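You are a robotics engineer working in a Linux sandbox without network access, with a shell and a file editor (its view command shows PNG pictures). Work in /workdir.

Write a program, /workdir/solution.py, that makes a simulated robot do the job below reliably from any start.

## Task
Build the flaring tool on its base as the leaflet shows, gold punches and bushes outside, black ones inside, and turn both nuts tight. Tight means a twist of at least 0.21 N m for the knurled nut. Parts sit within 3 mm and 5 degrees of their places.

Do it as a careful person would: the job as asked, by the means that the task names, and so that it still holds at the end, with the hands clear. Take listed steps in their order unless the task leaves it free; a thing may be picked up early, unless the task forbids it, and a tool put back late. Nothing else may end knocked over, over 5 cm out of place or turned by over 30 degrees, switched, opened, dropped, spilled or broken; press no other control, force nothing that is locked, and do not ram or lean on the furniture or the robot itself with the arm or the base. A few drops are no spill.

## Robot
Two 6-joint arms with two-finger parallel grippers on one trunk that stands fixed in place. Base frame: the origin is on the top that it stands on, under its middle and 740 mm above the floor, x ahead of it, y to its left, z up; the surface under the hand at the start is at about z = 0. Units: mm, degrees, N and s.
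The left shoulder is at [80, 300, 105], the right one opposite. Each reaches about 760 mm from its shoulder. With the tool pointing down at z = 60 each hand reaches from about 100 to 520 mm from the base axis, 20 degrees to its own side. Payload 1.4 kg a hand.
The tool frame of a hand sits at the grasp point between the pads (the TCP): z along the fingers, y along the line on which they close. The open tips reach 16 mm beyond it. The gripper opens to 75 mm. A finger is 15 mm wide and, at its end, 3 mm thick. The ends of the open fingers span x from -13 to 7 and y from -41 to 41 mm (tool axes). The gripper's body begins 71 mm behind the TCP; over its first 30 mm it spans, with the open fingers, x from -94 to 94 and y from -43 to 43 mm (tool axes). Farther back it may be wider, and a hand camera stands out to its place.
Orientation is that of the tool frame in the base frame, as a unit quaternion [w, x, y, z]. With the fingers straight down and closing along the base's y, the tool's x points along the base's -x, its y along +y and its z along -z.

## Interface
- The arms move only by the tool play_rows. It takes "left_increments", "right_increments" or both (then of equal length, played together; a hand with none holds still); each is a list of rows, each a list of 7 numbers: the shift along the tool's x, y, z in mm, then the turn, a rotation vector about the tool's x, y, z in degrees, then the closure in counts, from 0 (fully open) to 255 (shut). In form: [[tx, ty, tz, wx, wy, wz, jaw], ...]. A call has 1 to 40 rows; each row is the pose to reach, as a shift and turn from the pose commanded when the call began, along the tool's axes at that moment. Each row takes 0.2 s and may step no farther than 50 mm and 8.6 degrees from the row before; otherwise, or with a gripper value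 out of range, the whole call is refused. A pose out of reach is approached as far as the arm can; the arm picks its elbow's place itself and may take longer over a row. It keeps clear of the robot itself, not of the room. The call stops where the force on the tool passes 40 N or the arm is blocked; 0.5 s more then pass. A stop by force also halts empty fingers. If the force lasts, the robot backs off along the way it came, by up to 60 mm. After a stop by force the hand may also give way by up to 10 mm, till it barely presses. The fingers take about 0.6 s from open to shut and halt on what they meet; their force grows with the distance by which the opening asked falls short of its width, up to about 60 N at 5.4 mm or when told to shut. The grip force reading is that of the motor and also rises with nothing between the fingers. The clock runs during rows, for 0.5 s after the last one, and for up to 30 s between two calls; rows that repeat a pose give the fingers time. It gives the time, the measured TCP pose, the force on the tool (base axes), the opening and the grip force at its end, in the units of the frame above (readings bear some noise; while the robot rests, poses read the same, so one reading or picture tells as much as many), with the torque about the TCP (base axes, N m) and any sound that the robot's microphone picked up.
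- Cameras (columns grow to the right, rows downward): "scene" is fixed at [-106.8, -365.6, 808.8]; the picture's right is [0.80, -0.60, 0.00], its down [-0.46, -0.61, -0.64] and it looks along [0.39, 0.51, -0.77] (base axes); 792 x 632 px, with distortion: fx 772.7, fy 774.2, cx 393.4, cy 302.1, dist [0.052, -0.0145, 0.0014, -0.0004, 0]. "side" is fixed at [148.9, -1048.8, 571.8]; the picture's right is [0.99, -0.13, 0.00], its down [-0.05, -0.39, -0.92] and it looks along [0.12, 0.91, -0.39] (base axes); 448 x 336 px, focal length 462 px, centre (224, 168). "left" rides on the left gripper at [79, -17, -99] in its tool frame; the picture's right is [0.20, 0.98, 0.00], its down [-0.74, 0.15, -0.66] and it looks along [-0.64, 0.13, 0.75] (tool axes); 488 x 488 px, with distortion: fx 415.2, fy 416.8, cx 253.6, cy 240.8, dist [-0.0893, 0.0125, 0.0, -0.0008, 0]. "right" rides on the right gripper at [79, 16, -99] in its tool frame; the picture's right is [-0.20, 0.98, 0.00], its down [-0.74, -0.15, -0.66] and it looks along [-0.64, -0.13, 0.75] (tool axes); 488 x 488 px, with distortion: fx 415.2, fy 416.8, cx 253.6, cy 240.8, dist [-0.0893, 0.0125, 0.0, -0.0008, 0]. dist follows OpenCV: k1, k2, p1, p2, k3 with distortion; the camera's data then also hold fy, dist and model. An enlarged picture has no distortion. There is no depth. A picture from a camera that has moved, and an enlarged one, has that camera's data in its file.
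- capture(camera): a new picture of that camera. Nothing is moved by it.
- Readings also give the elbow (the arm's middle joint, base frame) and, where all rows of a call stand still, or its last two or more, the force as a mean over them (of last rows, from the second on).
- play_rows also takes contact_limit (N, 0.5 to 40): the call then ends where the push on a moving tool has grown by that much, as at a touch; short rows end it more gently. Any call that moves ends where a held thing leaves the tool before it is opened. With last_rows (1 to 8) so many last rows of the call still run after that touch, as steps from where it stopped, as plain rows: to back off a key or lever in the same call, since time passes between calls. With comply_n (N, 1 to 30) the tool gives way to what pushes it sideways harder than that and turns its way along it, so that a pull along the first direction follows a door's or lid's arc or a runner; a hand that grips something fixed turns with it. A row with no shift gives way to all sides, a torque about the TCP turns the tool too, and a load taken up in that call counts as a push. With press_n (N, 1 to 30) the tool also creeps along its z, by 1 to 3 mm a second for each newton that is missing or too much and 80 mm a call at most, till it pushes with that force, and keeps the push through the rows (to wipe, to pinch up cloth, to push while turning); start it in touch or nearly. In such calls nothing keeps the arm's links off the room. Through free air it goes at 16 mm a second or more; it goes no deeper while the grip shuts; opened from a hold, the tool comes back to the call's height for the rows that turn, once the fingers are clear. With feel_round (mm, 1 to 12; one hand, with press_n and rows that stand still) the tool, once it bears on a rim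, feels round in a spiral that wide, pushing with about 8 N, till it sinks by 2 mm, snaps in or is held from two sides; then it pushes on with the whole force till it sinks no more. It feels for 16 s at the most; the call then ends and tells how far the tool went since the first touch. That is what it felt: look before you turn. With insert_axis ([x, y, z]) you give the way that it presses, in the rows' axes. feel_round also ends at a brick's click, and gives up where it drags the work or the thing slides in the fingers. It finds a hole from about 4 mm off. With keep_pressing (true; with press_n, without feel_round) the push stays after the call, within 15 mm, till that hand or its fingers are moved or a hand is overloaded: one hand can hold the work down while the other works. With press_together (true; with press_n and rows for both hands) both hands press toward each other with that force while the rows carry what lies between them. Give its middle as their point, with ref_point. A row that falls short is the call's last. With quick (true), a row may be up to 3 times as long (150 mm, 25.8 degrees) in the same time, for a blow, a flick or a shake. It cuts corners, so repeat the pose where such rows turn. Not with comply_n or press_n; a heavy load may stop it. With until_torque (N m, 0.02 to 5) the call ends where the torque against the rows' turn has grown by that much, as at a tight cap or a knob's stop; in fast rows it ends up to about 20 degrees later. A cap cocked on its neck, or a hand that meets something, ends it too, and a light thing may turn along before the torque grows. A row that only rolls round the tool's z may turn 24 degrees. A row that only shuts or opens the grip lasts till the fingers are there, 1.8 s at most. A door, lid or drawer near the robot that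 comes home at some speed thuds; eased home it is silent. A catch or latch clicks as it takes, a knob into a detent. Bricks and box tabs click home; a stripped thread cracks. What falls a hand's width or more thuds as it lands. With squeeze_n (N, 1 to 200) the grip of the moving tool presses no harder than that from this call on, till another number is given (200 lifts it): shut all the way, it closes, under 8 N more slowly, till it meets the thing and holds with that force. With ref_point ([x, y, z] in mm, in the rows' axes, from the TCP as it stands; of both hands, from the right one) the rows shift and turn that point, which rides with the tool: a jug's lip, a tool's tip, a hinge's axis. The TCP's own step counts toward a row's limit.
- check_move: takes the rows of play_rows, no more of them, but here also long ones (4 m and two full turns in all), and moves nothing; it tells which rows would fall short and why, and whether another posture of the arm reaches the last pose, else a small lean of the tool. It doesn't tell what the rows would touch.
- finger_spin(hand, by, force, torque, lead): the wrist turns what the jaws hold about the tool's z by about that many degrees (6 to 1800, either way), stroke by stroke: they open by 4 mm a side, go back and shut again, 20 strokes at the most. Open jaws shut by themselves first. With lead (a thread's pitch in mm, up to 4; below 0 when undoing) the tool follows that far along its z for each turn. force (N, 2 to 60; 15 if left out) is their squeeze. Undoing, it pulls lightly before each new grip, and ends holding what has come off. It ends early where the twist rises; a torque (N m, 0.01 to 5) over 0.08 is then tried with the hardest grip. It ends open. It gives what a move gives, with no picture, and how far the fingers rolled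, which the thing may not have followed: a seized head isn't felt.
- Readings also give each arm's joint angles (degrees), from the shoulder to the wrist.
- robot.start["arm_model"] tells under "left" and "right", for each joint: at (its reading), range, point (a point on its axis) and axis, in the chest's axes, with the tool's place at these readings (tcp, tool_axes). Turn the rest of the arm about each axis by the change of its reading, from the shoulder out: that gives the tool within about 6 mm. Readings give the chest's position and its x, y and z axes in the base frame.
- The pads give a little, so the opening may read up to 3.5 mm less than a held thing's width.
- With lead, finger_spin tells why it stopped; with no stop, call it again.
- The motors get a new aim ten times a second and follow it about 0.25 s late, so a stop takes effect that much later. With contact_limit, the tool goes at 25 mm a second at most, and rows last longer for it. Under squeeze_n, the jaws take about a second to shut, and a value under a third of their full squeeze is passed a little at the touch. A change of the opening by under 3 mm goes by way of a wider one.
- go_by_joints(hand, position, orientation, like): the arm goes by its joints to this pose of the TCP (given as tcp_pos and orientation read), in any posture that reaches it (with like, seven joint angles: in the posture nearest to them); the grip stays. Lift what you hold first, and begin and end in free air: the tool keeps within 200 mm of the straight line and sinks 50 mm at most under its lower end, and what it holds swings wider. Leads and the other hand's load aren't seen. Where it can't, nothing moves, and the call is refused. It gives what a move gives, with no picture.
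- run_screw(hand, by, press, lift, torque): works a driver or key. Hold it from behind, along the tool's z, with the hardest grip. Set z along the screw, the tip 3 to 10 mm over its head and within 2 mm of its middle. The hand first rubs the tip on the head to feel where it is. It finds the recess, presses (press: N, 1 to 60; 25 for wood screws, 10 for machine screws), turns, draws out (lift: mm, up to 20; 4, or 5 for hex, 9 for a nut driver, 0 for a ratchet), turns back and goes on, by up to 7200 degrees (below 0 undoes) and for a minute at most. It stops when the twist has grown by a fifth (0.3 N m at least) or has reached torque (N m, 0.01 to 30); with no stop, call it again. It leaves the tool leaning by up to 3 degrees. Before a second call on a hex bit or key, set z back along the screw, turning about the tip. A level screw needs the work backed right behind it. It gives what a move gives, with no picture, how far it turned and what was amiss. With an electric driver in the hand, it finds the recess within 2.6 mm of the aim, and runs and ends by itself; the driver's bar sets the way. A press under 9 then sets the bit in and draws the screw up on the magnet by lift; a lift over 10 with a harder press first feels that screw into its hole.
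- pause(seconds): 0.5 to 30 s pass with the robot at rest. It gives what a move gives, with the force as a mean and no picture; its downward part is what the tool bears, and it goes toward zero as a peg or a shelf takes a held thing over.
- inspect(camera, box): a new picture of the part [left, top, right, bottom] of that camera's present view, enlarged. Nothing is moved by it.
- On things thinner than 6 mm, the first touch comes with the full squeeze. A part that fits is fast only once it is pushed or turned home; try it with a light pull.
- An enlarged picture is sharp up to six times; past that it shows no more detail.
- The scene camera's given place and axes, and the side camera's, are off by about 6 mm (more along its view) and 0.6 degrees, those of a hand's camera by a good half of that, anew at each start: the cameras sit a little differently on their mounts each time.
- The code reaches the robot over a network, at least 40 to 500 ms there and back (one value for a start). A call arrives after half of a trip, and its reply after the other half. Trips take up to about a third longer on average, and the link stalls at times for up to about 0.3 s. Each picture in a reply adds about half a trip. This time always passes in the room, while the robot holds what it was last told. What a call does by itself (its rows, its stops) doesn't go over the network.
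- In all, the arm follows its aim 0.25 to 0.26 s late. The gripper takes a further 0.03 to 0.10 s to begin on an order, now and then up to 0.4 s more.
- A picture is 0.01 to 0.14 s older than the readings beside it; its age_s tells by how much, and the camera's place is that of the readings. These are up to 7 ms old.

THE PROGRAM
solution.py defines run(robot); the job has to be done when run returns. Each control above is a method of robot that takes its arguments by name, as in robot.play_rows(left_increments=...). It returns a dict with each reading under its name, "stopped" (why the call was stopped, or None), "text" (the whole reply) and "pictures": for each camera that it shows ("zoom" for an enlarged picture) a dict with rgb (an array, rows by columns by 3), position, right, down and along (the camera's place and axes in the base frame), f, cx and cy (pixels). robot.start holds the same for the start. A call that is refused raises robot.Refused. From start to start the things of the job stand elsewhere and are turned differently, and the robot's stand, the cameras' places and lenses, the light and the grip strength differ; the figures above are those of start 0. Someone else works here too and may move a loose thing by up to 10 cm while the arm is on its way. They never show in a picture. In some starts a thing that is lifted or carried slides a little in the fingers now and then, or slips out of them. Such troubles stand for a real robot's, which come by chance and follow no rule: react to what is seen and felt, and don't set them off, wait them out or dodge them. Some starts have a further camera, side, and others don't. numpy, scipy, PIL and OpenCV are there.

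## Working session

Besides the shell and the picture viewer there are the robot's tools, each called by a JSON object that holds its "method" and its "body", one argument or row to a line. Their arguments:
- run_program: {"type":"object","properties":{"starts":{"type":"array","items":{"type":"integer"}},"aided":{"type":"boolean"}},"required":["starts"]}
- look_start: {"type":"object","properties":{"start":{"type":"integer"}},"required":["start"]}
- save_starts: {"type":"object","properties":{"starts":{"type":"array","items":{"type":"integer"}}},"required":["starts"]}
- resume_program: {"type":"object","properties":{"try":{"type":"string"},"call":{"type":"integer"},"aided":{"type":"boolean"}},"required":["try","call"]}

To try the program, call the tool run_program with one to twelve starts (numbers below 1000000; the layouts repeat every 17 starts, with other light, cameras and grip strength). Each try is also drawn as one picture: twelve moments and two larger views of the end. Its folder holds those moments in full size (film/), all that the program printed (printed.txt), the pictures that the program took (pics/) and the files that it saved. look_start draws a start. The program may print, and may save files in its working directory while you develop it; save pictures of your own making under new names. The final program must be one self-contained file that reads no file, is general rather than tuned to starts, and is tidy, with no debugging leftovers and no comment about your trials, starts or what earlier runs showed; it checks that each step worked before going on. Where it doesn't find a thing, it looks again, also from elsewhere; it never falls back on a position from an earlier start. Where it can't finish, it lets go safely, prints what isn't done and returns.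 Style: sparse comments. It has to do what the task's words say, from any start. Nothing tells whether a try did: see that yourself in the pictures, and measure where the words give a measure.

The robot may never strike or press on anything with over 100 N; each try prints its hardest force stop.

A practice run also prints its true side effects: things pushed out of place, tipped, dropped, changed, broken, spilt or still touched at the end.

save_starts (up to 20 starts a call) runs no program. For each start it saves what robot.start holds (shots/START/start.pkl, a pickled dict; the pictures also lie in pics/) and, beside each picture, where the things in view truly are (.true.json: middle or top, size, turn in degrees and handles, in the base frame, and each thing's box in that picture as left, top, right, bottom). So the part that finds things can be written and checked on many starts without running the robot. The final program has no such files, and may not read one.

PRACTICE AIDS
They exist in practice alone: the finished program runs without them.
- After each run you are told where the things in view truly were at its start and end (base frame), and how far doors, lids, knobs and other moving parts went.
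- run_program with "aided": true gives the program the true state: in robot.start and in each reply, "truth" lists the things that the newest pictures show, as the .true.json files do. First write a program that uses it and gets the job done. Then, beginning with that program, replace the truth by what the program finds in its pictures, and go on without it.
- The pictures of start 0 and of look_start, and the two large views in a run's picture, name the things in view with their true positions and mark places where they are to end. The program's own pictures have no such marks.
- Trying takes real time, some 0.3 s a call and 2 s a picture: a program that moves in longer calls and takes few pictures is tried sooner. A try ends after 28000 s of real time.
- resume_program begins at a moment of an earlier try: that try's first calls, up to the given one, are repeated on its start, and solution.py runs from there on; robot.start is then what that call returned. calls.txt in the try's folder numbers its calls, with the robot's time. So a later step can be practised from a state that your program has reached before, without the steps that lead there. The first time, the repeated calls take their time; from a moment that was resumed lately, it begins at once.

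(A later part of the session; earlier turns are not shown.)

{"method": "run_program", "body": {
  "starts": [0,1,2,3,4,5,6,7,8],
  "aided": true
}}

```text
start 0: the program crashed; ended at 1 s after 1 calls; force stops 0; side effects: none; picture: runs/011_start0/film.png
truly, at the start (base frame, mm): tool base middle [255.0, 111.0, 58.0], turned 150.0 degrees; die plate middle [218.0, -187.0, 7.0], turned -87.0 degrees; punch plate middle [448.0, 133.0, 7.0], turned -119.0 degrees; backing plate middle [509.0, -121.0, 26.0], turned -77.0 degrees; gold die bush middle [317.0, 458.0, 34.0], turned -90.0 degrees; gold punch middle [554.0, 218.0, 5.0], turned -71.0 degrees; black die bush middle [317.0, 354.0, 34.0], turned -90.0 degrees; black punch middle [231.0, 313.0, 5.0], turned -57.0 degrees; black die bush middle [317.0, 302.0, 34.0], turned -90.0 degrees; black punch middle [549.0, 372.0, 5.0], turned 14.0 degrees; gold die bush middle [317.0, 406.0, 34.0], turned -90.0 degrees; gold punch middle [339.0, 246.0, 5.0], turned -134.0 degrees; dowel pin middle [277.0, 246.0, 20.0], turned -29.0 degrees; brass collar middle [421.0, 406.0, 40.0], turned -90.0 degrees; die spring middle [473.0, 406.0, 54.0], turned -90.0 degrees; dowel pin middle [324.0, 510.0, 20.0], turned 60.0 degrees
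truly, at the end (base frame, mm): tool base middle [255.0, 111.0, 58.0], turned 150.0 degrees; die plate middle [218.0, -187.0, 7.0], turned -87.0 degrees; punch plate middle [448.0, 133.0, 7.0], turned -119.0 degrees; backing plate middle [509.0, -121.0, 26.0], turned -77.0 degrees; gold die bush middle [317.0, 458.0, 34.0], turned -90.0 degrees; gold punch middle [554.0, 218.0, 5.0], turned -71.0 degrees; black die bush middle [317.0, 354.0, 34.0], turned -90.0 degrees; black punch middle [231.0, 313.0, 5.0], turned -57.0 degrees; black die bush middle [317.0, 302.0, 34.0], turned -90.0 degrees; black punch middle [549.0, 372.0, 5.0], turned 14.0 degrees; gold die bush middle [317.0, 406.0, 34.0], turned -90.0 degrees; gold punch middle [339.0, 246.0, 5.0], turned -134.0 degrees; dowel pin middle [277.0, 246.0, 20.0], turned -29.0 degrees; brass collar middle [421.0, 406.0, 40.0], turned -90.0 degrees; die spring middle [473.0, 406.0, 54.0], turned -90.0 degrees; dowel pin middle [324.0, 510.0, 20.0], turned 60.0 degrees
[140.  25.  65.  70.   0.   0.]
Traceback (most recent call last):
  File "solution.py", line 24, in run
    a.swing(fk(np.r_[q0[0],np.radians([0,85,75,0,0])],a.hand))
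    ~~~~~~~^^^^^^^^^^^^^^^^^^^^^^^^^^^^^^^^^^^^^^^^^^^^^^^^^^^
  File "/workdir/dev/arm0.py", line 37, in swing
    a,b=ik(s.cmd,s.hand),ik(T,s.hand); P=[fk(a+(b-a)*t,s.hand) for t in np.linspace(0,1,30)]
                                                ~^~
TypeError: unsupported operand type(s) for -: 'float' and 'NoneType'

start 1: the program crashed; ended at 1 s after 1 calls; force stops 0; side effects: none; picture: runs/011_start1/film.png
truly, at the start (base frame, mm): tool base middle [467.0, -111.0, 58.0], turned -120.0 degrees; die plate middle [336.0, -173.0, 7.0], turned 95.0 degrees; punch plate middle [165.0, -409.0, 13.0], turned -106.0 degrees; backing plate middle [393.0, -467.0, 26.0], turned -112.0 degrees; gold die bush middle [317.0, 208.0, 34.0], turned -90.0 degrees; gold punch middle [224.0, 9.0, 5.0], turned 161.0 degrees; black die bush middle [317.0, 104.0, 34.0], turned -90.0 degrees; black punch middle [192.0, 135.0, 5.0], turned 92.0 degrees; black die bush middle [317.0, 52.0, 34.0], turned -90.0 degrees; black punch middle [134.0, -6.0, 5.0], turned 150.0 degrees; gold die bush middle [317.0, 156.0, 34.0], turned -90.0 degrees; gold punch middle [493.0, 312.0, 5.0], turned 143.0 degrees; dowel pin middle [267.0, 268.0, 20.0], turned 91.0 degrees; brass collar middle [421.0, 156.0, 40.0], turned -90.0 degrees; die spring middle [473.0, 156.0, 54.0], turned -90.0 degrees; dowel pin middle [263.0, 59.0, 20.0], turned -21.0 degrees
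truly, at the end (base frame, mm): tool base middle [467.0, -111.0, 58.0], turned -120.0 degrees; die plate middle [336.0, -173.0, 7.0], turned 95.0 degrees; punch plate middle [165.0, -409.0, 13.0], turned -106.0 degrees; backing plate middle [393.0, -467.0, 26.0], turned -112.0 degrees; gold die bush middle [317.0, 208.0, 34.0], turned -90.0 degrees; gold punch middle [224.0, 9.0, 5.0], turned 161.0 degrees; black die bush middle [317.0, 104.0, 34.0], turned -90.0 degrees; black punch middle [192.0, 135.0, 5.0], turned 92.0 degrees; black die bush middle [317.0, 52.0, 34.0], turned -90.0 degrees; black punch middle [134.0, -6.0, 5.0], turned 150.0 degrees; gold die bush middle [317.0, 156.0, 34.0], turned -90.0 degrees; gold punch middle [493.0, 312.0, 5.0], turned 143.0 degrees; dowel pin middle [267.0, 268.0, 20.0], turned 91.0 degrees; brass collar middle [421.0, 156.0, 40.0], turned -90.0 degrees; die spring middle [473.0, 156.0, 54.0], turned -90.0 degrees; dowel pin middle [263.0, 59.0, 20.0], turned -21.0 degrees
[120.  25.  65.  70.   0.   0.]
Traceback (most recent call last):
  File "solution.py", line 24, in run
    a.swing(fk(np.r_[q0[0],np.radians([0,85,75,0,0])],a.hand))
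    ~~~~~~~^^^^^^^^^^^^^^^^^^^^^^^^^^^^^^^^^^^^^^^^^^^^^^^^^^^
  File "/workdir/dev/arm0.py", line 37, in swing
    a,b=ik(s.cmd,s.hand),ik(T,s.hand); P=[fk(a+(b-a)*t,s.hand) for t in np.linspace(0,1,30)]
                                                ~^~
TypeError: unsupported operand type(s) for -: 'float' and 'NoneType'

start 2: the program crashed; ended at 6 s after 4 calls; force stops 0; side effects: none; picture: runs/011_start2/film.png
truly, at the start (base frame, mm): tool base middle [369.0, 121.0, 58.0], turned -90.0 degrees; die plate middle [318.0, -160.0, 17.0], turned 147.0 degrees; punch plate middle [455.0, -233.0, 29.0], turned -84.0 degrees; backing plate middle [540.0, -224.0, 26.0], turned -84.0 degrees; gold die bush middle [291.0, 474.0, 34.0], turned -82.0 degrees; gold punch middle [254.0, -7.0, 5.0], turned -137.0 degrees; black die bush middle [306.0, 371.0, 34.0], turned -82.0 degrees; black punch middle [635.0, 454.0, 5.0], turned 143.0 degrees; black die bush middle [313.0, 320.0, 34.0], turned -82.0 degrees; black punch middle [442.0, 217.0, 5.0], turned 12.0 degrees; gold die bush middle [298.0, 423.0, 34.0], turned -82.0 degrees; gold punch middle [239.0, 108.0, 5.0], turned -168.0 degrees; dowel pin middle [440.0, 261.0, 20.0], turned 117.0 degrees; brass collar middle [401.0, 438.0, 40.0], turned -82.0 degrees; die spring middle [453.0, 445.0, 54.0], turned -82.0 degrees; dowel pin middle [491.0, 233.0, 20.0], turned -115.0 degrees
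truly, at the end (base frame, mm): tool base middle [369.0, 121.0, 58.0], turned -90.0 degrees; die plate middle [318.0, -160.0, 17.0], turned 147.0 degrees; punch plate middle [455.0, -233.0, 29.0], turned -84.0 degrees; backing plate middle [540.0, -224.0, 26.0], turned -84.0 degrees; gold die bush middle [291.0, 474.0, 34.0], turned -82.0 degrees; gold punch middle [254.0, -7.0, 5.0], turned -137.0 degrees; black die bush middle [306.0, 371.0, 34.0], turned -82.0 degrees; black punch middle [635.0, 454.0, 5.0], turned 143.0 degrees; black die bush middle [313.0, 320.0, 34.0], turned -82.0 degrees; black punch middle [442.0, 217.0, 5.0], turned 12.0 degrees; gold die bush middle [298.0, 423.0, 34.0], turned -82.0 degrees; gold punch middle [239.0, 108.0, 5.0], turned -168.0 degrees; dowel pin middle [440.0, 261.0, 20.0], turned 117.0 degrees; brass collar middle [401.0, 438.0, 40.0], turned -82.0 degrees; die spring middle [453.0, 445.0, 54.0], turned -82.0 degrees; dowel pin middle [491.0, 233.0, 20.0], turned -115.0 degrees
[ 90. -10.  95.  70.   0.   0.]
[-60. -10.  95.  70.   0.   0.]
Traceback (most recent call last):
  File "solution.py", line 24, in run
    a.swing(fk(np.r_[q0[0],np.radians([0,85,75,0,0])],a.hand))
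    ~~~~~~~^^^^^^^^^^^^^^^^^^^^^^^^^^^^^^^^^^^^^^^^^^^^^^^^^^^
  File "/workdir/dev/arm0.py", line 37, in swing
    a,b=ik(s.cmd,s.hand),ik(T,s.hand); P=[fk(a+(b-a)*t,s.hand) for t in np.linspace(0,1,30)]
                                                ~^~
TypeError: unsupported operand type(s) for -: 'float' and 'NoneType'

start 3: the program crashed; ended at 7 s after 4 calls; force stops 0; side effects: none; picture: runs/011_start3/film.png
truly, at the start (base frame, mm): tool base middle [436.0, 155.0, 58.0], turned 75.0 degrees; die plate middle [190.0, -168.0, 7.0], turned -171.0 degrees; punch plate middle [178.0, 71.0, 7.0], turned 25.0 degrees; backing plate middle [459.0, -186.0, 26.0], turned -95.0 degrees; gold die bush middle [267.0, 508.0, 34.0], turned -90.0 degrees; gold punch middle [370.0, 288.0, 5.0], turned -93.0 degrees; black die bush middle [267.0, 404.0, 34.0], turned -90.0 degrees; black punch middle [282.0, 187.0, 5.0], turned -38.0 degrees; black die bush middle [267.0, 352.0, 34.0], turned -90.0 degrees; black punch middle [233.0, 175.0, 5.0], turned -166.0 degrees; gold die bush middle [267.0, 456.0, 34.0], turned -90.0 degrees; gold punch middle [484.0, 525.0, 5.0], turned -152.0 degrees; dowel pin middle [188.0, 420.0, 20.0], turned -2.0 degrees; brass collar middle [371.0, 456.0, 40.0], turned -90.0 degrees; die spring middle [423.0, 456.0, 54.0], turned -90.0 degrees; dowel pin middle [241.0, 271.0, 20.0], turned 165.0 degrees
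truly, at the end (base frame, mm): tool base middle [436.0, 155.0, 58.0], turned 75.0 degrees; die plate middle [190.0, -168.0, 7.0], turned -171.0 degrees; punch plate middle [178.0, 71.0, 7.0], turned 25.0 degrees; backing plate middle [459.0, -186.0, 26.0], turned -95.0 degrees; gold die bush middle [267.0, 508.0, 34.0], turned -90.0 degrees; gold punch middle [370.0, 288.0, 5.0], turned -93.0 degrees; black die bush middle [267.0, 404.0, 34.0], turned -90.0 degrees; black punch middle [282.0, 187.0, 5.0], turned -38.0 degrees; black die bush middle [267.0, 352.0, 34.0], turned -90.0 degrees; black punch middle [233.0, 175.0, 5.0], turned -166.0 degrees; gold die bush middle [267.0, 456.0, 34.0], turned -90.0 degrees; gold punch middle [484.0, 525.0, 5.0], turned -152.0 degrees; dowel pin middle [188.0, 420.0, 20.0], turned -2.0 degrees; brass collar middle [371.0, 456.0, 40.0], turned -90.0 degrees; die spring middle [423.0, 456.0, 54.0], turned -90.0 degrees; dowel pin middle [241.0, 271.0, 20.0], turned 165.0 degrees
[120.  25.  65.  70.   0.   0.]
[-120.   25.   65.   70.    0.    0.]
Traceback (most recent call last):
  File "solution.py", line 24, in run
    a.swing(fk(np.r_[q0[0],np.radians([0,85,75,0,0])],a.hand))
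    ~~~~~~~^^^^^^^^^^^^^^^^^^^^^^^^^^^^^^^^^^^^^^^^^^^^^^^^^^^
  File "/workdir/dev/arm0.py", line 37, in swing
    a,b=ik(s.cmd,s.hand),ik(T,s.hand); P=[fk(a+(b-a)*t,s.hand) for t in np.linspace(0,1,30)]
                                                ~^~
TypeError: unsupported operand type(s) for -: 'float' and 'NoneType'

start 4: the program crashed; ended at 1 s after 1 calls; force stops 0; side effects: none; picture: runs/011_start4/film.png
truly, at the start (base frame, mm): tool base middle [433.0, -166.0, 58.0], turned -2.0 degrees; die plate middle [189.0, -256.0, 13.0], turned -140.0 degrees; punch plate middle [278.0, -426.0, 19.0], turned 178.0 degrees; backing plate middle [414.0, -377.0, 26.0], turned -94.0 degrees; gold die bush middle [240.0, 212.0, 34.0], turned -88.0 degrees; gold punch middle [484.0, 43.0, 5.0], turned -179.0 degrees; black die bush middle [245.0, 108.0, 34.0], turned -88.0 degrees; black punch middle [486.0, -9.0, 5.0], turned 40.0 degrees; black die bush middle [247.0, 56.0, 34.0], turned -88.0 degrees; black punch middle [360.0, 355.0, 5.0], turned 56.0 degrees; gold die bush middle [243.0, 160.0, 34.0], turned -88.0 degrees; gold punch middle [444.0, -61.0, 5.0], turned -14.0 degrees; dowel pin middle [264.0, 330.0, 20.0], turned -19.0 degrees; brass collar middle [346.0, 164.0, 40.0], turned -88.0 degrees; die spring middle [398.0, 166.0, 54.0], turned -88.0 degrees; dowel pin middle [394.0, -2.0, 20.0], turned -59.0 degrees
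truly, at the end (base frame, mm): tool base middle [433.0, -166.0, 58.0], turned -2.0 degrees; die plate middle [189.0, -256.0, 13.0], turned -140.0 degrees; punch plate middle [278.0, -426.0, 19.0], turned 178.0 degrees; backing plate middle [414.0, -377.0, 26.0], turned -94.0 degrees; gold die bush middle [240.0, 212.0, 34.0], turned -88.0 degrees; gold punch middle [484.0, 43.0, 5.0], turned -179.0 degrees; black die bush middle [245.0, 108.0, 34.0], turned -88.0 degrees; black punch middle [486.0, -9.0, 5.0], turned 40.0 degrees; black die bush middle [247.0, 56.0, 34.0], turned -88.0 degrees; black punch middle [360.0, 355.0, 5.0], turned 56.0 degrees; gold die bush middle [243.0, 160.0, 34.0], turned -88.0 degrees; gold punch middle [444.0, -61.0, 5.0], turned -14.0 degrees; dowel pin middle [264.0, 330.0, 20.0], turned -19.0 degrees; brass collar middle [346.0, 164.0, 40.0], turned -88.0 degrees; die spring middle [398.0, 166.0, 54.0], turned -88.0 degrees; dowel pin middle [394.0, -2.0, 20.0], turned -59.0 degrees
[90. 25. 65. 70.  0.  0.]
Traceback (most recent call last):
  File "solution.py", line 24, in run
    a.swing(fk(np.r_[q0[0],np.radians([0,85,75,0,0])],a.hand))
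    ~~~~~~~^^^^^^^^^^^^^^^^^^^^^^^^^^^^^^^^^^^^^^^^^^^^^^^^^^^
  File "/workdir/dev/arm0.py", line 37, in swing
    a,b=ik(s.cmd,s.hand),ik(T,s.hand); P=[fk(a+(b-a)*t,s.hand) for t in np.linspace(0,1,30)]
                                                ~^~
TypeError: unsupported operand type(s) for -: 'float' and 'NoneType'

start 5: the program crashed; ended at 6 s after 4 calls; force stops 0; side effects: none; picture: runs/011_start5/film.png
truly, at the start (base frame, mm): tool base middle [280.0, 42.0, 58.0], turned 177.0 degrees; die plate middle [286.0, -196.0, 7.0], turned 89.0 degrees; punch plate middle [399.0, -349.0, 29.0], turned -109.0 degrees; backing plate middle [481.0, -376.0, 26.0], turned -109.0 degrees; gold die bush middle [335.0, 347.0, 34.0], turned -90.0 degrees; black die bush middle [334.0, 243.0, 34.0], turned -90.0 degrees; black punch middle [136.0, 94.0, 5.0], turned -44.0 degrees; black die bush middle [334.0, 191.0, 34.0], turned -90.0 degrees; black punch middle [221.0, 197.0, 5.0], turned -127.0 degrees; gold die bush middle [334.0, 295.0, 34.0], turned -90.0 degrees; gold punch middle [557.0, 266.0, 5.0], turned -63.0 degrees; dowel pin middle [405.0, 136.0, 20.0], turned -83.0 degrees; brass collar middle [438.0, 294.0, 40.0], turned -90.0 degrees; die spring middle [490.0, 294.0, 54.0], turned -90.0 degrees; dowel pin middle [542.0, 334.0, 20.0], turned 133.0 degrees; brass collar middle [438.0, 242.0, 40.0], turned -90.0 degrees
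truly, at the end (base frame, mm): tool base middle [280.0, 42.0, 58.0], turned 177.0 degrees; die plate middle [286.0, -196.0, 7.0], turned 89.0 degrees; punch plate middle [399.0, -349.0, 29.0], turned -109.0 degrees; backing plate middle [481.0, -376.0, 26.0], turned -109.0 degrees; gold die bush middle [335.0, 347.0, 34.0], turned -90.0 degrees; gold punch middle [605.0, 444.0, 5.0], turned -145.0 degrees; black die bush middle [334.0, 243.0, 34.0], turned -90.0 degrees; black punch middle [136.0, 94.0, 5.0], turned -44.0 degrees; black die bush middle [334.0, 191.0, 34.0], turned -90.0 degrees; black punch middle [221.0, 197.0, 5.0], turned -127.0 degrees; gold die bush middle [334.0, 295.0, 34.0], turned -90.0 degrees; gold punch middle [557.0, 266.0, 5.0], turned -63.0 degrees; dowel pin middle [405.0, 136.0, 20.0], turned -83.0 degrees; brass collar middle [438.0, 294.0, 40.0], turned -90.0 degrees; die spring middle [490.0, 294.0, 54.0], turned -90.0 degrees; dowel pin middle [542.0, 334.0, 20.0], turned 133.0 degrees
[120.  25.  65.  70.   0.   0.]
[-140.   25.   65.   70.    0.    0.]
Traceback (most recent call last):
  File "solution.py", line 24, in run
    a.swing(fk(np.r_[q0[0],np.radians([0,85,75,0,0])],a.hand))
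    ~~~~~~~^^^^^^^^^^^^^^^^^^^^^^^^^^^^^^^^^^^^^^^^^^^^^^^^^^^
  File "/workdir/dev/arm0.py", line 37, in swing
    a,b=ik(s.cmd,s.hand),ik(T,s.hand); P=[fk(a+(b-a)*t,s.hand) for t in np.linspace(0,1,30)]
                                                ~^~
TypeError: unsupported operand type(s) for -: 'float' and 'NoneType'

start 6: the program crashed; ended at 1 s after 1 calls; force stops 0; side effects: none; picture: runs/011_start6/film.png
truly, at the start (base frame, mm): tool base middle [314.0, 98.0, 58.0], turned -102.0 degrees; die plate middle [247.0, -341.0, 15.0], turned 138.0 degrees; punch plate middle [378.0, -262.0, 29.0], turned -78.0 degrees; backing plate middle [462.0, -245.0, 26.0], turned -78.0 degrees; gold die bush middle [267.0, 408.0, 34.0], turned -90.0 degrees; gold punch middle [267.0, -106.0, 5.0], turned 79.0 degrees; black die bush middle [267.0, 304.0, 34.0], turned -90.0 degrees; black punch middle [468.0, 190.0, 5.0], turned -59.0 degrees; black die bush middle [267.0, 252.0, 34.0], turned -90.0 degrees; black punch middle [172.0, 102.0, 5.0], turned -6.0 degrees; gold die bush middle [267.0, 356.0, 34.0], turned -90.0 degrees; gold punch middle [440.0, 55.0, 5.0], turned 62.0 degrees; dowel pin middle [459.0, 468.0, 20.0], turned -150.0 degrees; brass collar middle [371.0, 356.0, 40.0], turned -90.0 degrees; die spring middle [423.0, 356.0, 54.0], turned -90.0 degrees; dowel pin middle [195.0, 256.0, 20.0], turned 136.0 degrees
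truly, at the end (base frame, mm): tool base middle [314.0, 98.0, 58.0], turned -102.0 degrees; die plate middle [247.0, -341.0, 15.0], turned 138.0 degrees; punch plate middle [378.0, -262.0, 29.0], turned -78.0 degrees; backing plate middle [462.0, -245.0, 26.0], turned -78.0 degrees; gold die bush middle [267.0, 408.0, 34.0], turned -90.0 degrees; gold punch middle [267.0, -106.0, 5.0], turned 79.0 degrees; black die bush middle [267.0, 304.0, 34.0], turned -90.0 degrees; black punch middle [468.0, 190.0, 5.0], turned -59.0 degrees; black die bush middle [267.0, 252.0, 34.0], turned -90.0 degrees; black punch middle [172.0, 102.0, 5.0], turned -6.0 degrees; gold die bush middle [267.0, 356.0, 34.0], turned -90.0 degrees; gold punch middle [440.0, 55.0, 5.0], turned 62.0 degrees; dowel pin middle [459.0, 468.0, 20.0], turned -150.0 degrees; brass collar middle [371.0, 356.0, 40.0], turned -90.0 degrees; die spring middle [423.0, 356.0, 54.0], turned -90.0 degrees; dowel pin middle [195.0, 256.0, 20.0], turned 136.0 degrees
[120.  25.  65.  70.   0.   0.]
Traceback (most recent call last):
  File "solution.py", line 24, in run
    a.swing(fk(np.r_[q0[0],np.radians([0,85,75,0,0])],a.hand))
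    ~~~~~~~^^^^^^^^^^^^^^^^^^^^^^^^^^^^^^^^^^^^^^^^^^^^^^^^^^^
  File "/workdir/dev/arm0.py", line 37, in swing
    a,b=ik(s.cmd,s.hand),ik(T,s.hand); P=[fk(a+(b-a)*t,s.hand) for t in np.linspace(0,1,30)]
                                                ~^~
TypeError: unsupported operand type(s) for -: 'float' and 'NoneType'

start 7: the program crashed; ended at 8 s after 4 calls; force stops 1, the hardest at 40 N; side effects: none; picture: runs/011_start7/film.png
truly, at the start (base frame, mm): tool base middle [457.0, 64.0, 58.0], turned 100.0 degrees; die plate middle [275.0, -226.0, 13.0], turned -108.0 degrees; punch plate middle [430.0, -221.0, 29.0], turned -90.0 degrees; backing plate middle [516.0, -220.0, 26.0], turned -90.0 degrees; gold die bush middle [317.0, 458.0, 34.0], turned -90.0 degrees; gold punch middle [351.0, 148.0, 5.0], turned -88.0 degrees; black die bush middle [317.0, 354.0, 34.0], turned -90.0 degrees; black punch middle [482.0, 239.0, 5.0], turned 134.0 degrees; black die bush middle [317.0, 302.0, 34.0], turned -90.0 degrees; black punch middle [300.0, 191.0, 5.0], turned 176.0 degrees; gold die bush middle [317.0, 406.0, 34.0], turned -90.0 degrees; gold punch middle [124.0, 378.0, 5.0], turned -77.0 degrees; dowel pin middle [393.0, 499.0, 20.0], turned -114.0 degrees; brass collar middle [421.0, 406.0, 40.0], turned -90.0 degrees; die spring middle [473.0, 406.0, 54.0], turned -90.0 degrees; dowel pin middle [264.0, 510.0, 20.0], turned -141.0 degrees
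truly, at the end (base frame, mm): tool base middle [457.0, 64.0, 58.0], turned 100.0 degrees; die plate middle [275.0, -226.0, 13.0], turned -108.0 degrees; punch plate middle [430.0, -221.0, 29.0], turned -90.0 degrees; backing plate middle [516.0, -220.0, 26.0], turned -90.0 degrees; gold die bush middle [317.0, 458.0, 34.0], turned -90.0 degrees; gold punch middle [351.0, 148.0, 5.0], turned -88.0 degrees; black die bush middle [317.0, 354.0, 34.0], turned -90.0 degrees; black punch middle [482.0, 239.0, 5.0], turned 134.0 degrees; black die bush middle [317.0, 302.0, 34.0], turned -90.0 degrees; black punch middle [300.0, 191.0, 5.0], turned 176.0 degrees; gold die bush middle [317.0, 406.0, 34.0], turned -90.0 degrees; gold punch middle [124.0, 378.0, 5.0], turned -77.0 degrees; dowel pin middle [393.0, 499.0, 20.0], turned -114.0 degrees; brass collar middle [421.0, 406.0, 40.0], turned -90.0 degrees; die spring middle [473.0, 406.0, 54.0], turned -90.0 degrees; dowel pin middle [264.0, 510.0, 20.0], turned -141.0 degrees
[140.  25.  65.  70.   0.   0.]
[-140.   25.   65.   70.    0.    0.]
Traceback (most recent call last):
  File "solution.py", line 24, in run
    a.swing(fk(np.r_[q0[0],np.radians([0,85,75,0,0])],a.hand))
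    ~~~~~~~^^^^^^^^^^^^^^^^^^^^^^^^^^^^^^^^^^^^^^^^^^^^^^^^^^^
  File "/workdir/dev/arm0.py", line 37, in swing
    a,b=ik(s.cmd,s.hand),ik(T,s.hand); P=[fk(a+(b-a)*t,s.hand) for t in np.linspace(0,1,30)]
                                                ~^~
TypeError: unsupported operand type(s) for -: 'float' and 'NoneType'

start 8: the program crashed; ended at 1 s after 1 calls; force stops 0; side effects: none; picture: runs/011_start8/film.png
truly, at the start (base frame, mm): tool base middle [481.0, -73.0, 58.0], turned -75.0 degrees; die plate middle [217.0, -171.0, 7.0], turned -153.0 degrees; punch plate middle [375.0, -392.0, 29.0], turned -88.0 degrees; backing plate middle [461.0, -389.0, 26.0], turned -88.0 degrees; gold die bush middle [332.0, 244.0, 34.0], turned -86.0 degrees; gold punch middle [352.0, -232.0, 5.0], turned 153.0 degrees; black die bush middle [339.0, 140.0, 34.0], turned -86.0 degrees; black punch middle [392.0, 347.0, 5.0], turned -145.0 degrees; black die bush middle [342.0, 88.0, 34.0], turned -86.0 degrees; black punch middle [640.0, 213.0, 5.0], turned -157.0 degrees; gold die bush middle [335.0, 192.0, 34.0], turned -86.0 degrees; gold punch middle [245.0, 321.0, 5.0], turned 74.0 degrees; dowel pin middle [427.0, 306.0, 20.0], turned 3.0 degrees; brass collar middle [439.0, 199.0, 40.0], turned -86.0 degrees; die spring middle [491.0, 202.0, 54.0], turned -86.0 degrees; dowel pin middle [260.0, 43.0, 20.0], turned 7.0 degrees
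truly, at the end (base frame, mm): tool base middle [481.0, -73.0, 58.0], turned -75.0 degrees; die plate middle [217.0, -171.0, 7.0], turned -153.0 degrees; punch plate middle [375.0, -392.0, 29.0], turned -88.0 degrees; backing plate middle [461.0, -389.0, 26.0], turned -88.0 degrees; gold die bush middle [332.0, 244.0, 34.0], turned -86.0 degrees; gold punch middle [352.0, -232.0, 5.0], turned 153.0 degrees; black die bush middle [339.0, 140.0, 34.0], turned -86.0 degrees; black punch middle [392.0, 347.0, 5.0], turned -145.0 degrees; black die bush middle [342.0, 88.0, 34.0], turned -86.0 degrees; black punch middle [640.0, 213.0, 5.0], turned -157.0 degrees; gold die bush middle [335.0, 192.0, 34.0], turned -86.0 degrees; gold punch middle [245.0, 321.0, 5.0], turned 74.0 degrees; dowel pin middle [427.0, 306.0, 20.0], turned 3.0 degrees; brass collar middle [439.0, 199.0, 40.0], turned -86.0 degrees; die spring middle [491.0, 202.0, 54.0], turned -86.0 degrees; dowel pin middle [260.0, 43.0, 20.0], turned 7.0 degrees
[140.  25.  65.  70.   0.   0.]
Traceback (most recent call last):
  File "solution.py", line 24, in run
    a.swing(fk(np.r_[q0[0],np.radians([0,85,75,0,0])],a.hand))
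    ~~~~~~~^^^^^^^^^^^^^^^^^^^^^^^^^^^^^^^^^^^^^^^^^^^^^^^^^^^
  File "/workdir/dev/arm0.py", line 37, in swing
    a,b=ik(s.cmd,s.hand),ik(T,s.hand); P=[fk(a+(b-a)*t,s.hand) for t in np.linspace(0,1,30)]
                                                ~^~
TypeError: unsupported operand type(s) for -: 'float' and 'NoneType'
```

```bash
cd /workdir; ls; ls runs; wc -l dev/*.py solution.py; cat solution.py
```

```text
dev
pics
runs
shots
solution.py
start0
tools
viz
002_start1
003_start10
004_start10
005_start10
006_start10
007_start10
008_start10
009_start10
010_start10
011_start0
011_start1
011_start2
011_start3
011_start4
011_start5
011_start6
011_start7
011_start8
   40 dev/arm0.py
   50 dev/common.py
  115 dev/edge0.py
   19 dev/kin0.py
   42 solution.py
  266 total
import sys; sys.path.insert(0,'/workdir/dev')
from arm0 import *
import time
def caps(q,hand):
    T,o,S,E,F,W,A,B=fk(q,hand,pts=True); K=E+A@ry(q[1]+q[2])@[-60,0,0]
    return [(o*[1,1,0],o,50),(S,E,50),(E,K,50),(K,F,45),(F,W+T[:3,2]*90,75),(W+T[:3,2]*90,T[:3,3],45),(T[:3,3]-T[:3,2]*110,T[:3,:3]@[87,0,-107]+T[:3,3],30)]
def covered(cam,C,P):
    o=cam.T[:3,3]; D=P-o; D/=np.linalg.norm(D,axis=1)[:,None]; out=np.zeros(len(P),bool)
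    for a,b,r in C:
        for t in np.linspace(0,1,8):
            out|=np.linalg.norm(np.cross(a+(b-a)*t-o,D),axis=1)<r
    return out
def run(robot):
    log=[]; t0=time.time()
    scene=Cam(robot.start['pictures']['scene'])
    X,Y=np.meshgrid(np.arange(120,640,20.),np.arange(-520,620,20.)); P=np.stack([X.ravel(),Y.ravel(),0*X.ravel()],1)
    arms=[Arm(robot,h) for h in ('left','right')]
    for a in arms:
        s=1 if a.hand=='left' else -1
        Q=[np.radians([s*y,q1,q2,q3,0,0]) for y in (60,90,120,140) for q1,q2,q3 in ((-10,95,70),(25,65,70),(-45,130,65))]
        q=min(Q,key=lambda q:covered(scene,caps(q,a.hand),P).sum()+abs(q[0])*3)
        print(np.degrees(q).round())
        T=a.cmd.copy(); q0=ik(T,a.hand); T[2,3]+=25; a.line(T)
        a.swing(fk(np.r_[q0[0],np.radians([0,85,75,0,0])],a.hand))
        a.swing(fk(q,a.hand),hold=2)
    last=arms[1].r
    z=robot.capture(camera='scene'); log.append(('scene',last,z['pictures']['scene'],z.get('truth')))
    for i in range(3):
        for j in range(3):
            x=int(i*(792-290)/2); y=int(j*(632-231)/2)
            z=robot.inspect(camera='scene',box=[x,y,x+290,y+231]); log.append(('tile',last,z['pictures']['zoom'],None))
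    for a in arms:
        s=1 if a.hand=='left' else -1
        q0=ik(a.cmd,a.hand); a.swing(fk(np.r_[q0[0],np.radians([0,85,75,0,0])],a.hand))
        for az,r,roll,side in ((50,250,80,0),(15,170,0,15),(-15,330,-100,0),(-30,200,-30,-15),(-45,330,20,10),(-20,330,100,0),(-65,300,60,0)):
            R=rz(np.radians(s*az))@ry(np.radians(172))@rx(np.radians(side))@rz(np.radians(s*roll))
            W=np.array([60,300*s,335])+rz(np.radians(s*az))@[r,0,0]; T=tr(R,W+R@[44,0,166.3])
            if ik(T,a.hand) is None: print('no',az); continue
            a.swing(T,hold=3); z=robot.capture(camera=a.hand); log.append((a.hand,a.r,z['pictures'][a.hand],None))
            if az==50: z=robot.inspect(camera=a.hand,box=[110,100,400,390]); log.append((a.hand+'tips',a.r,z['pictures']['zoom'],None))
        a.swing(fk(np.radians([s*45,0,85,75,0,0]),a.hand))
    pickle.dump(log,open('log.pkl','wb')); print(t0,time.time())
```

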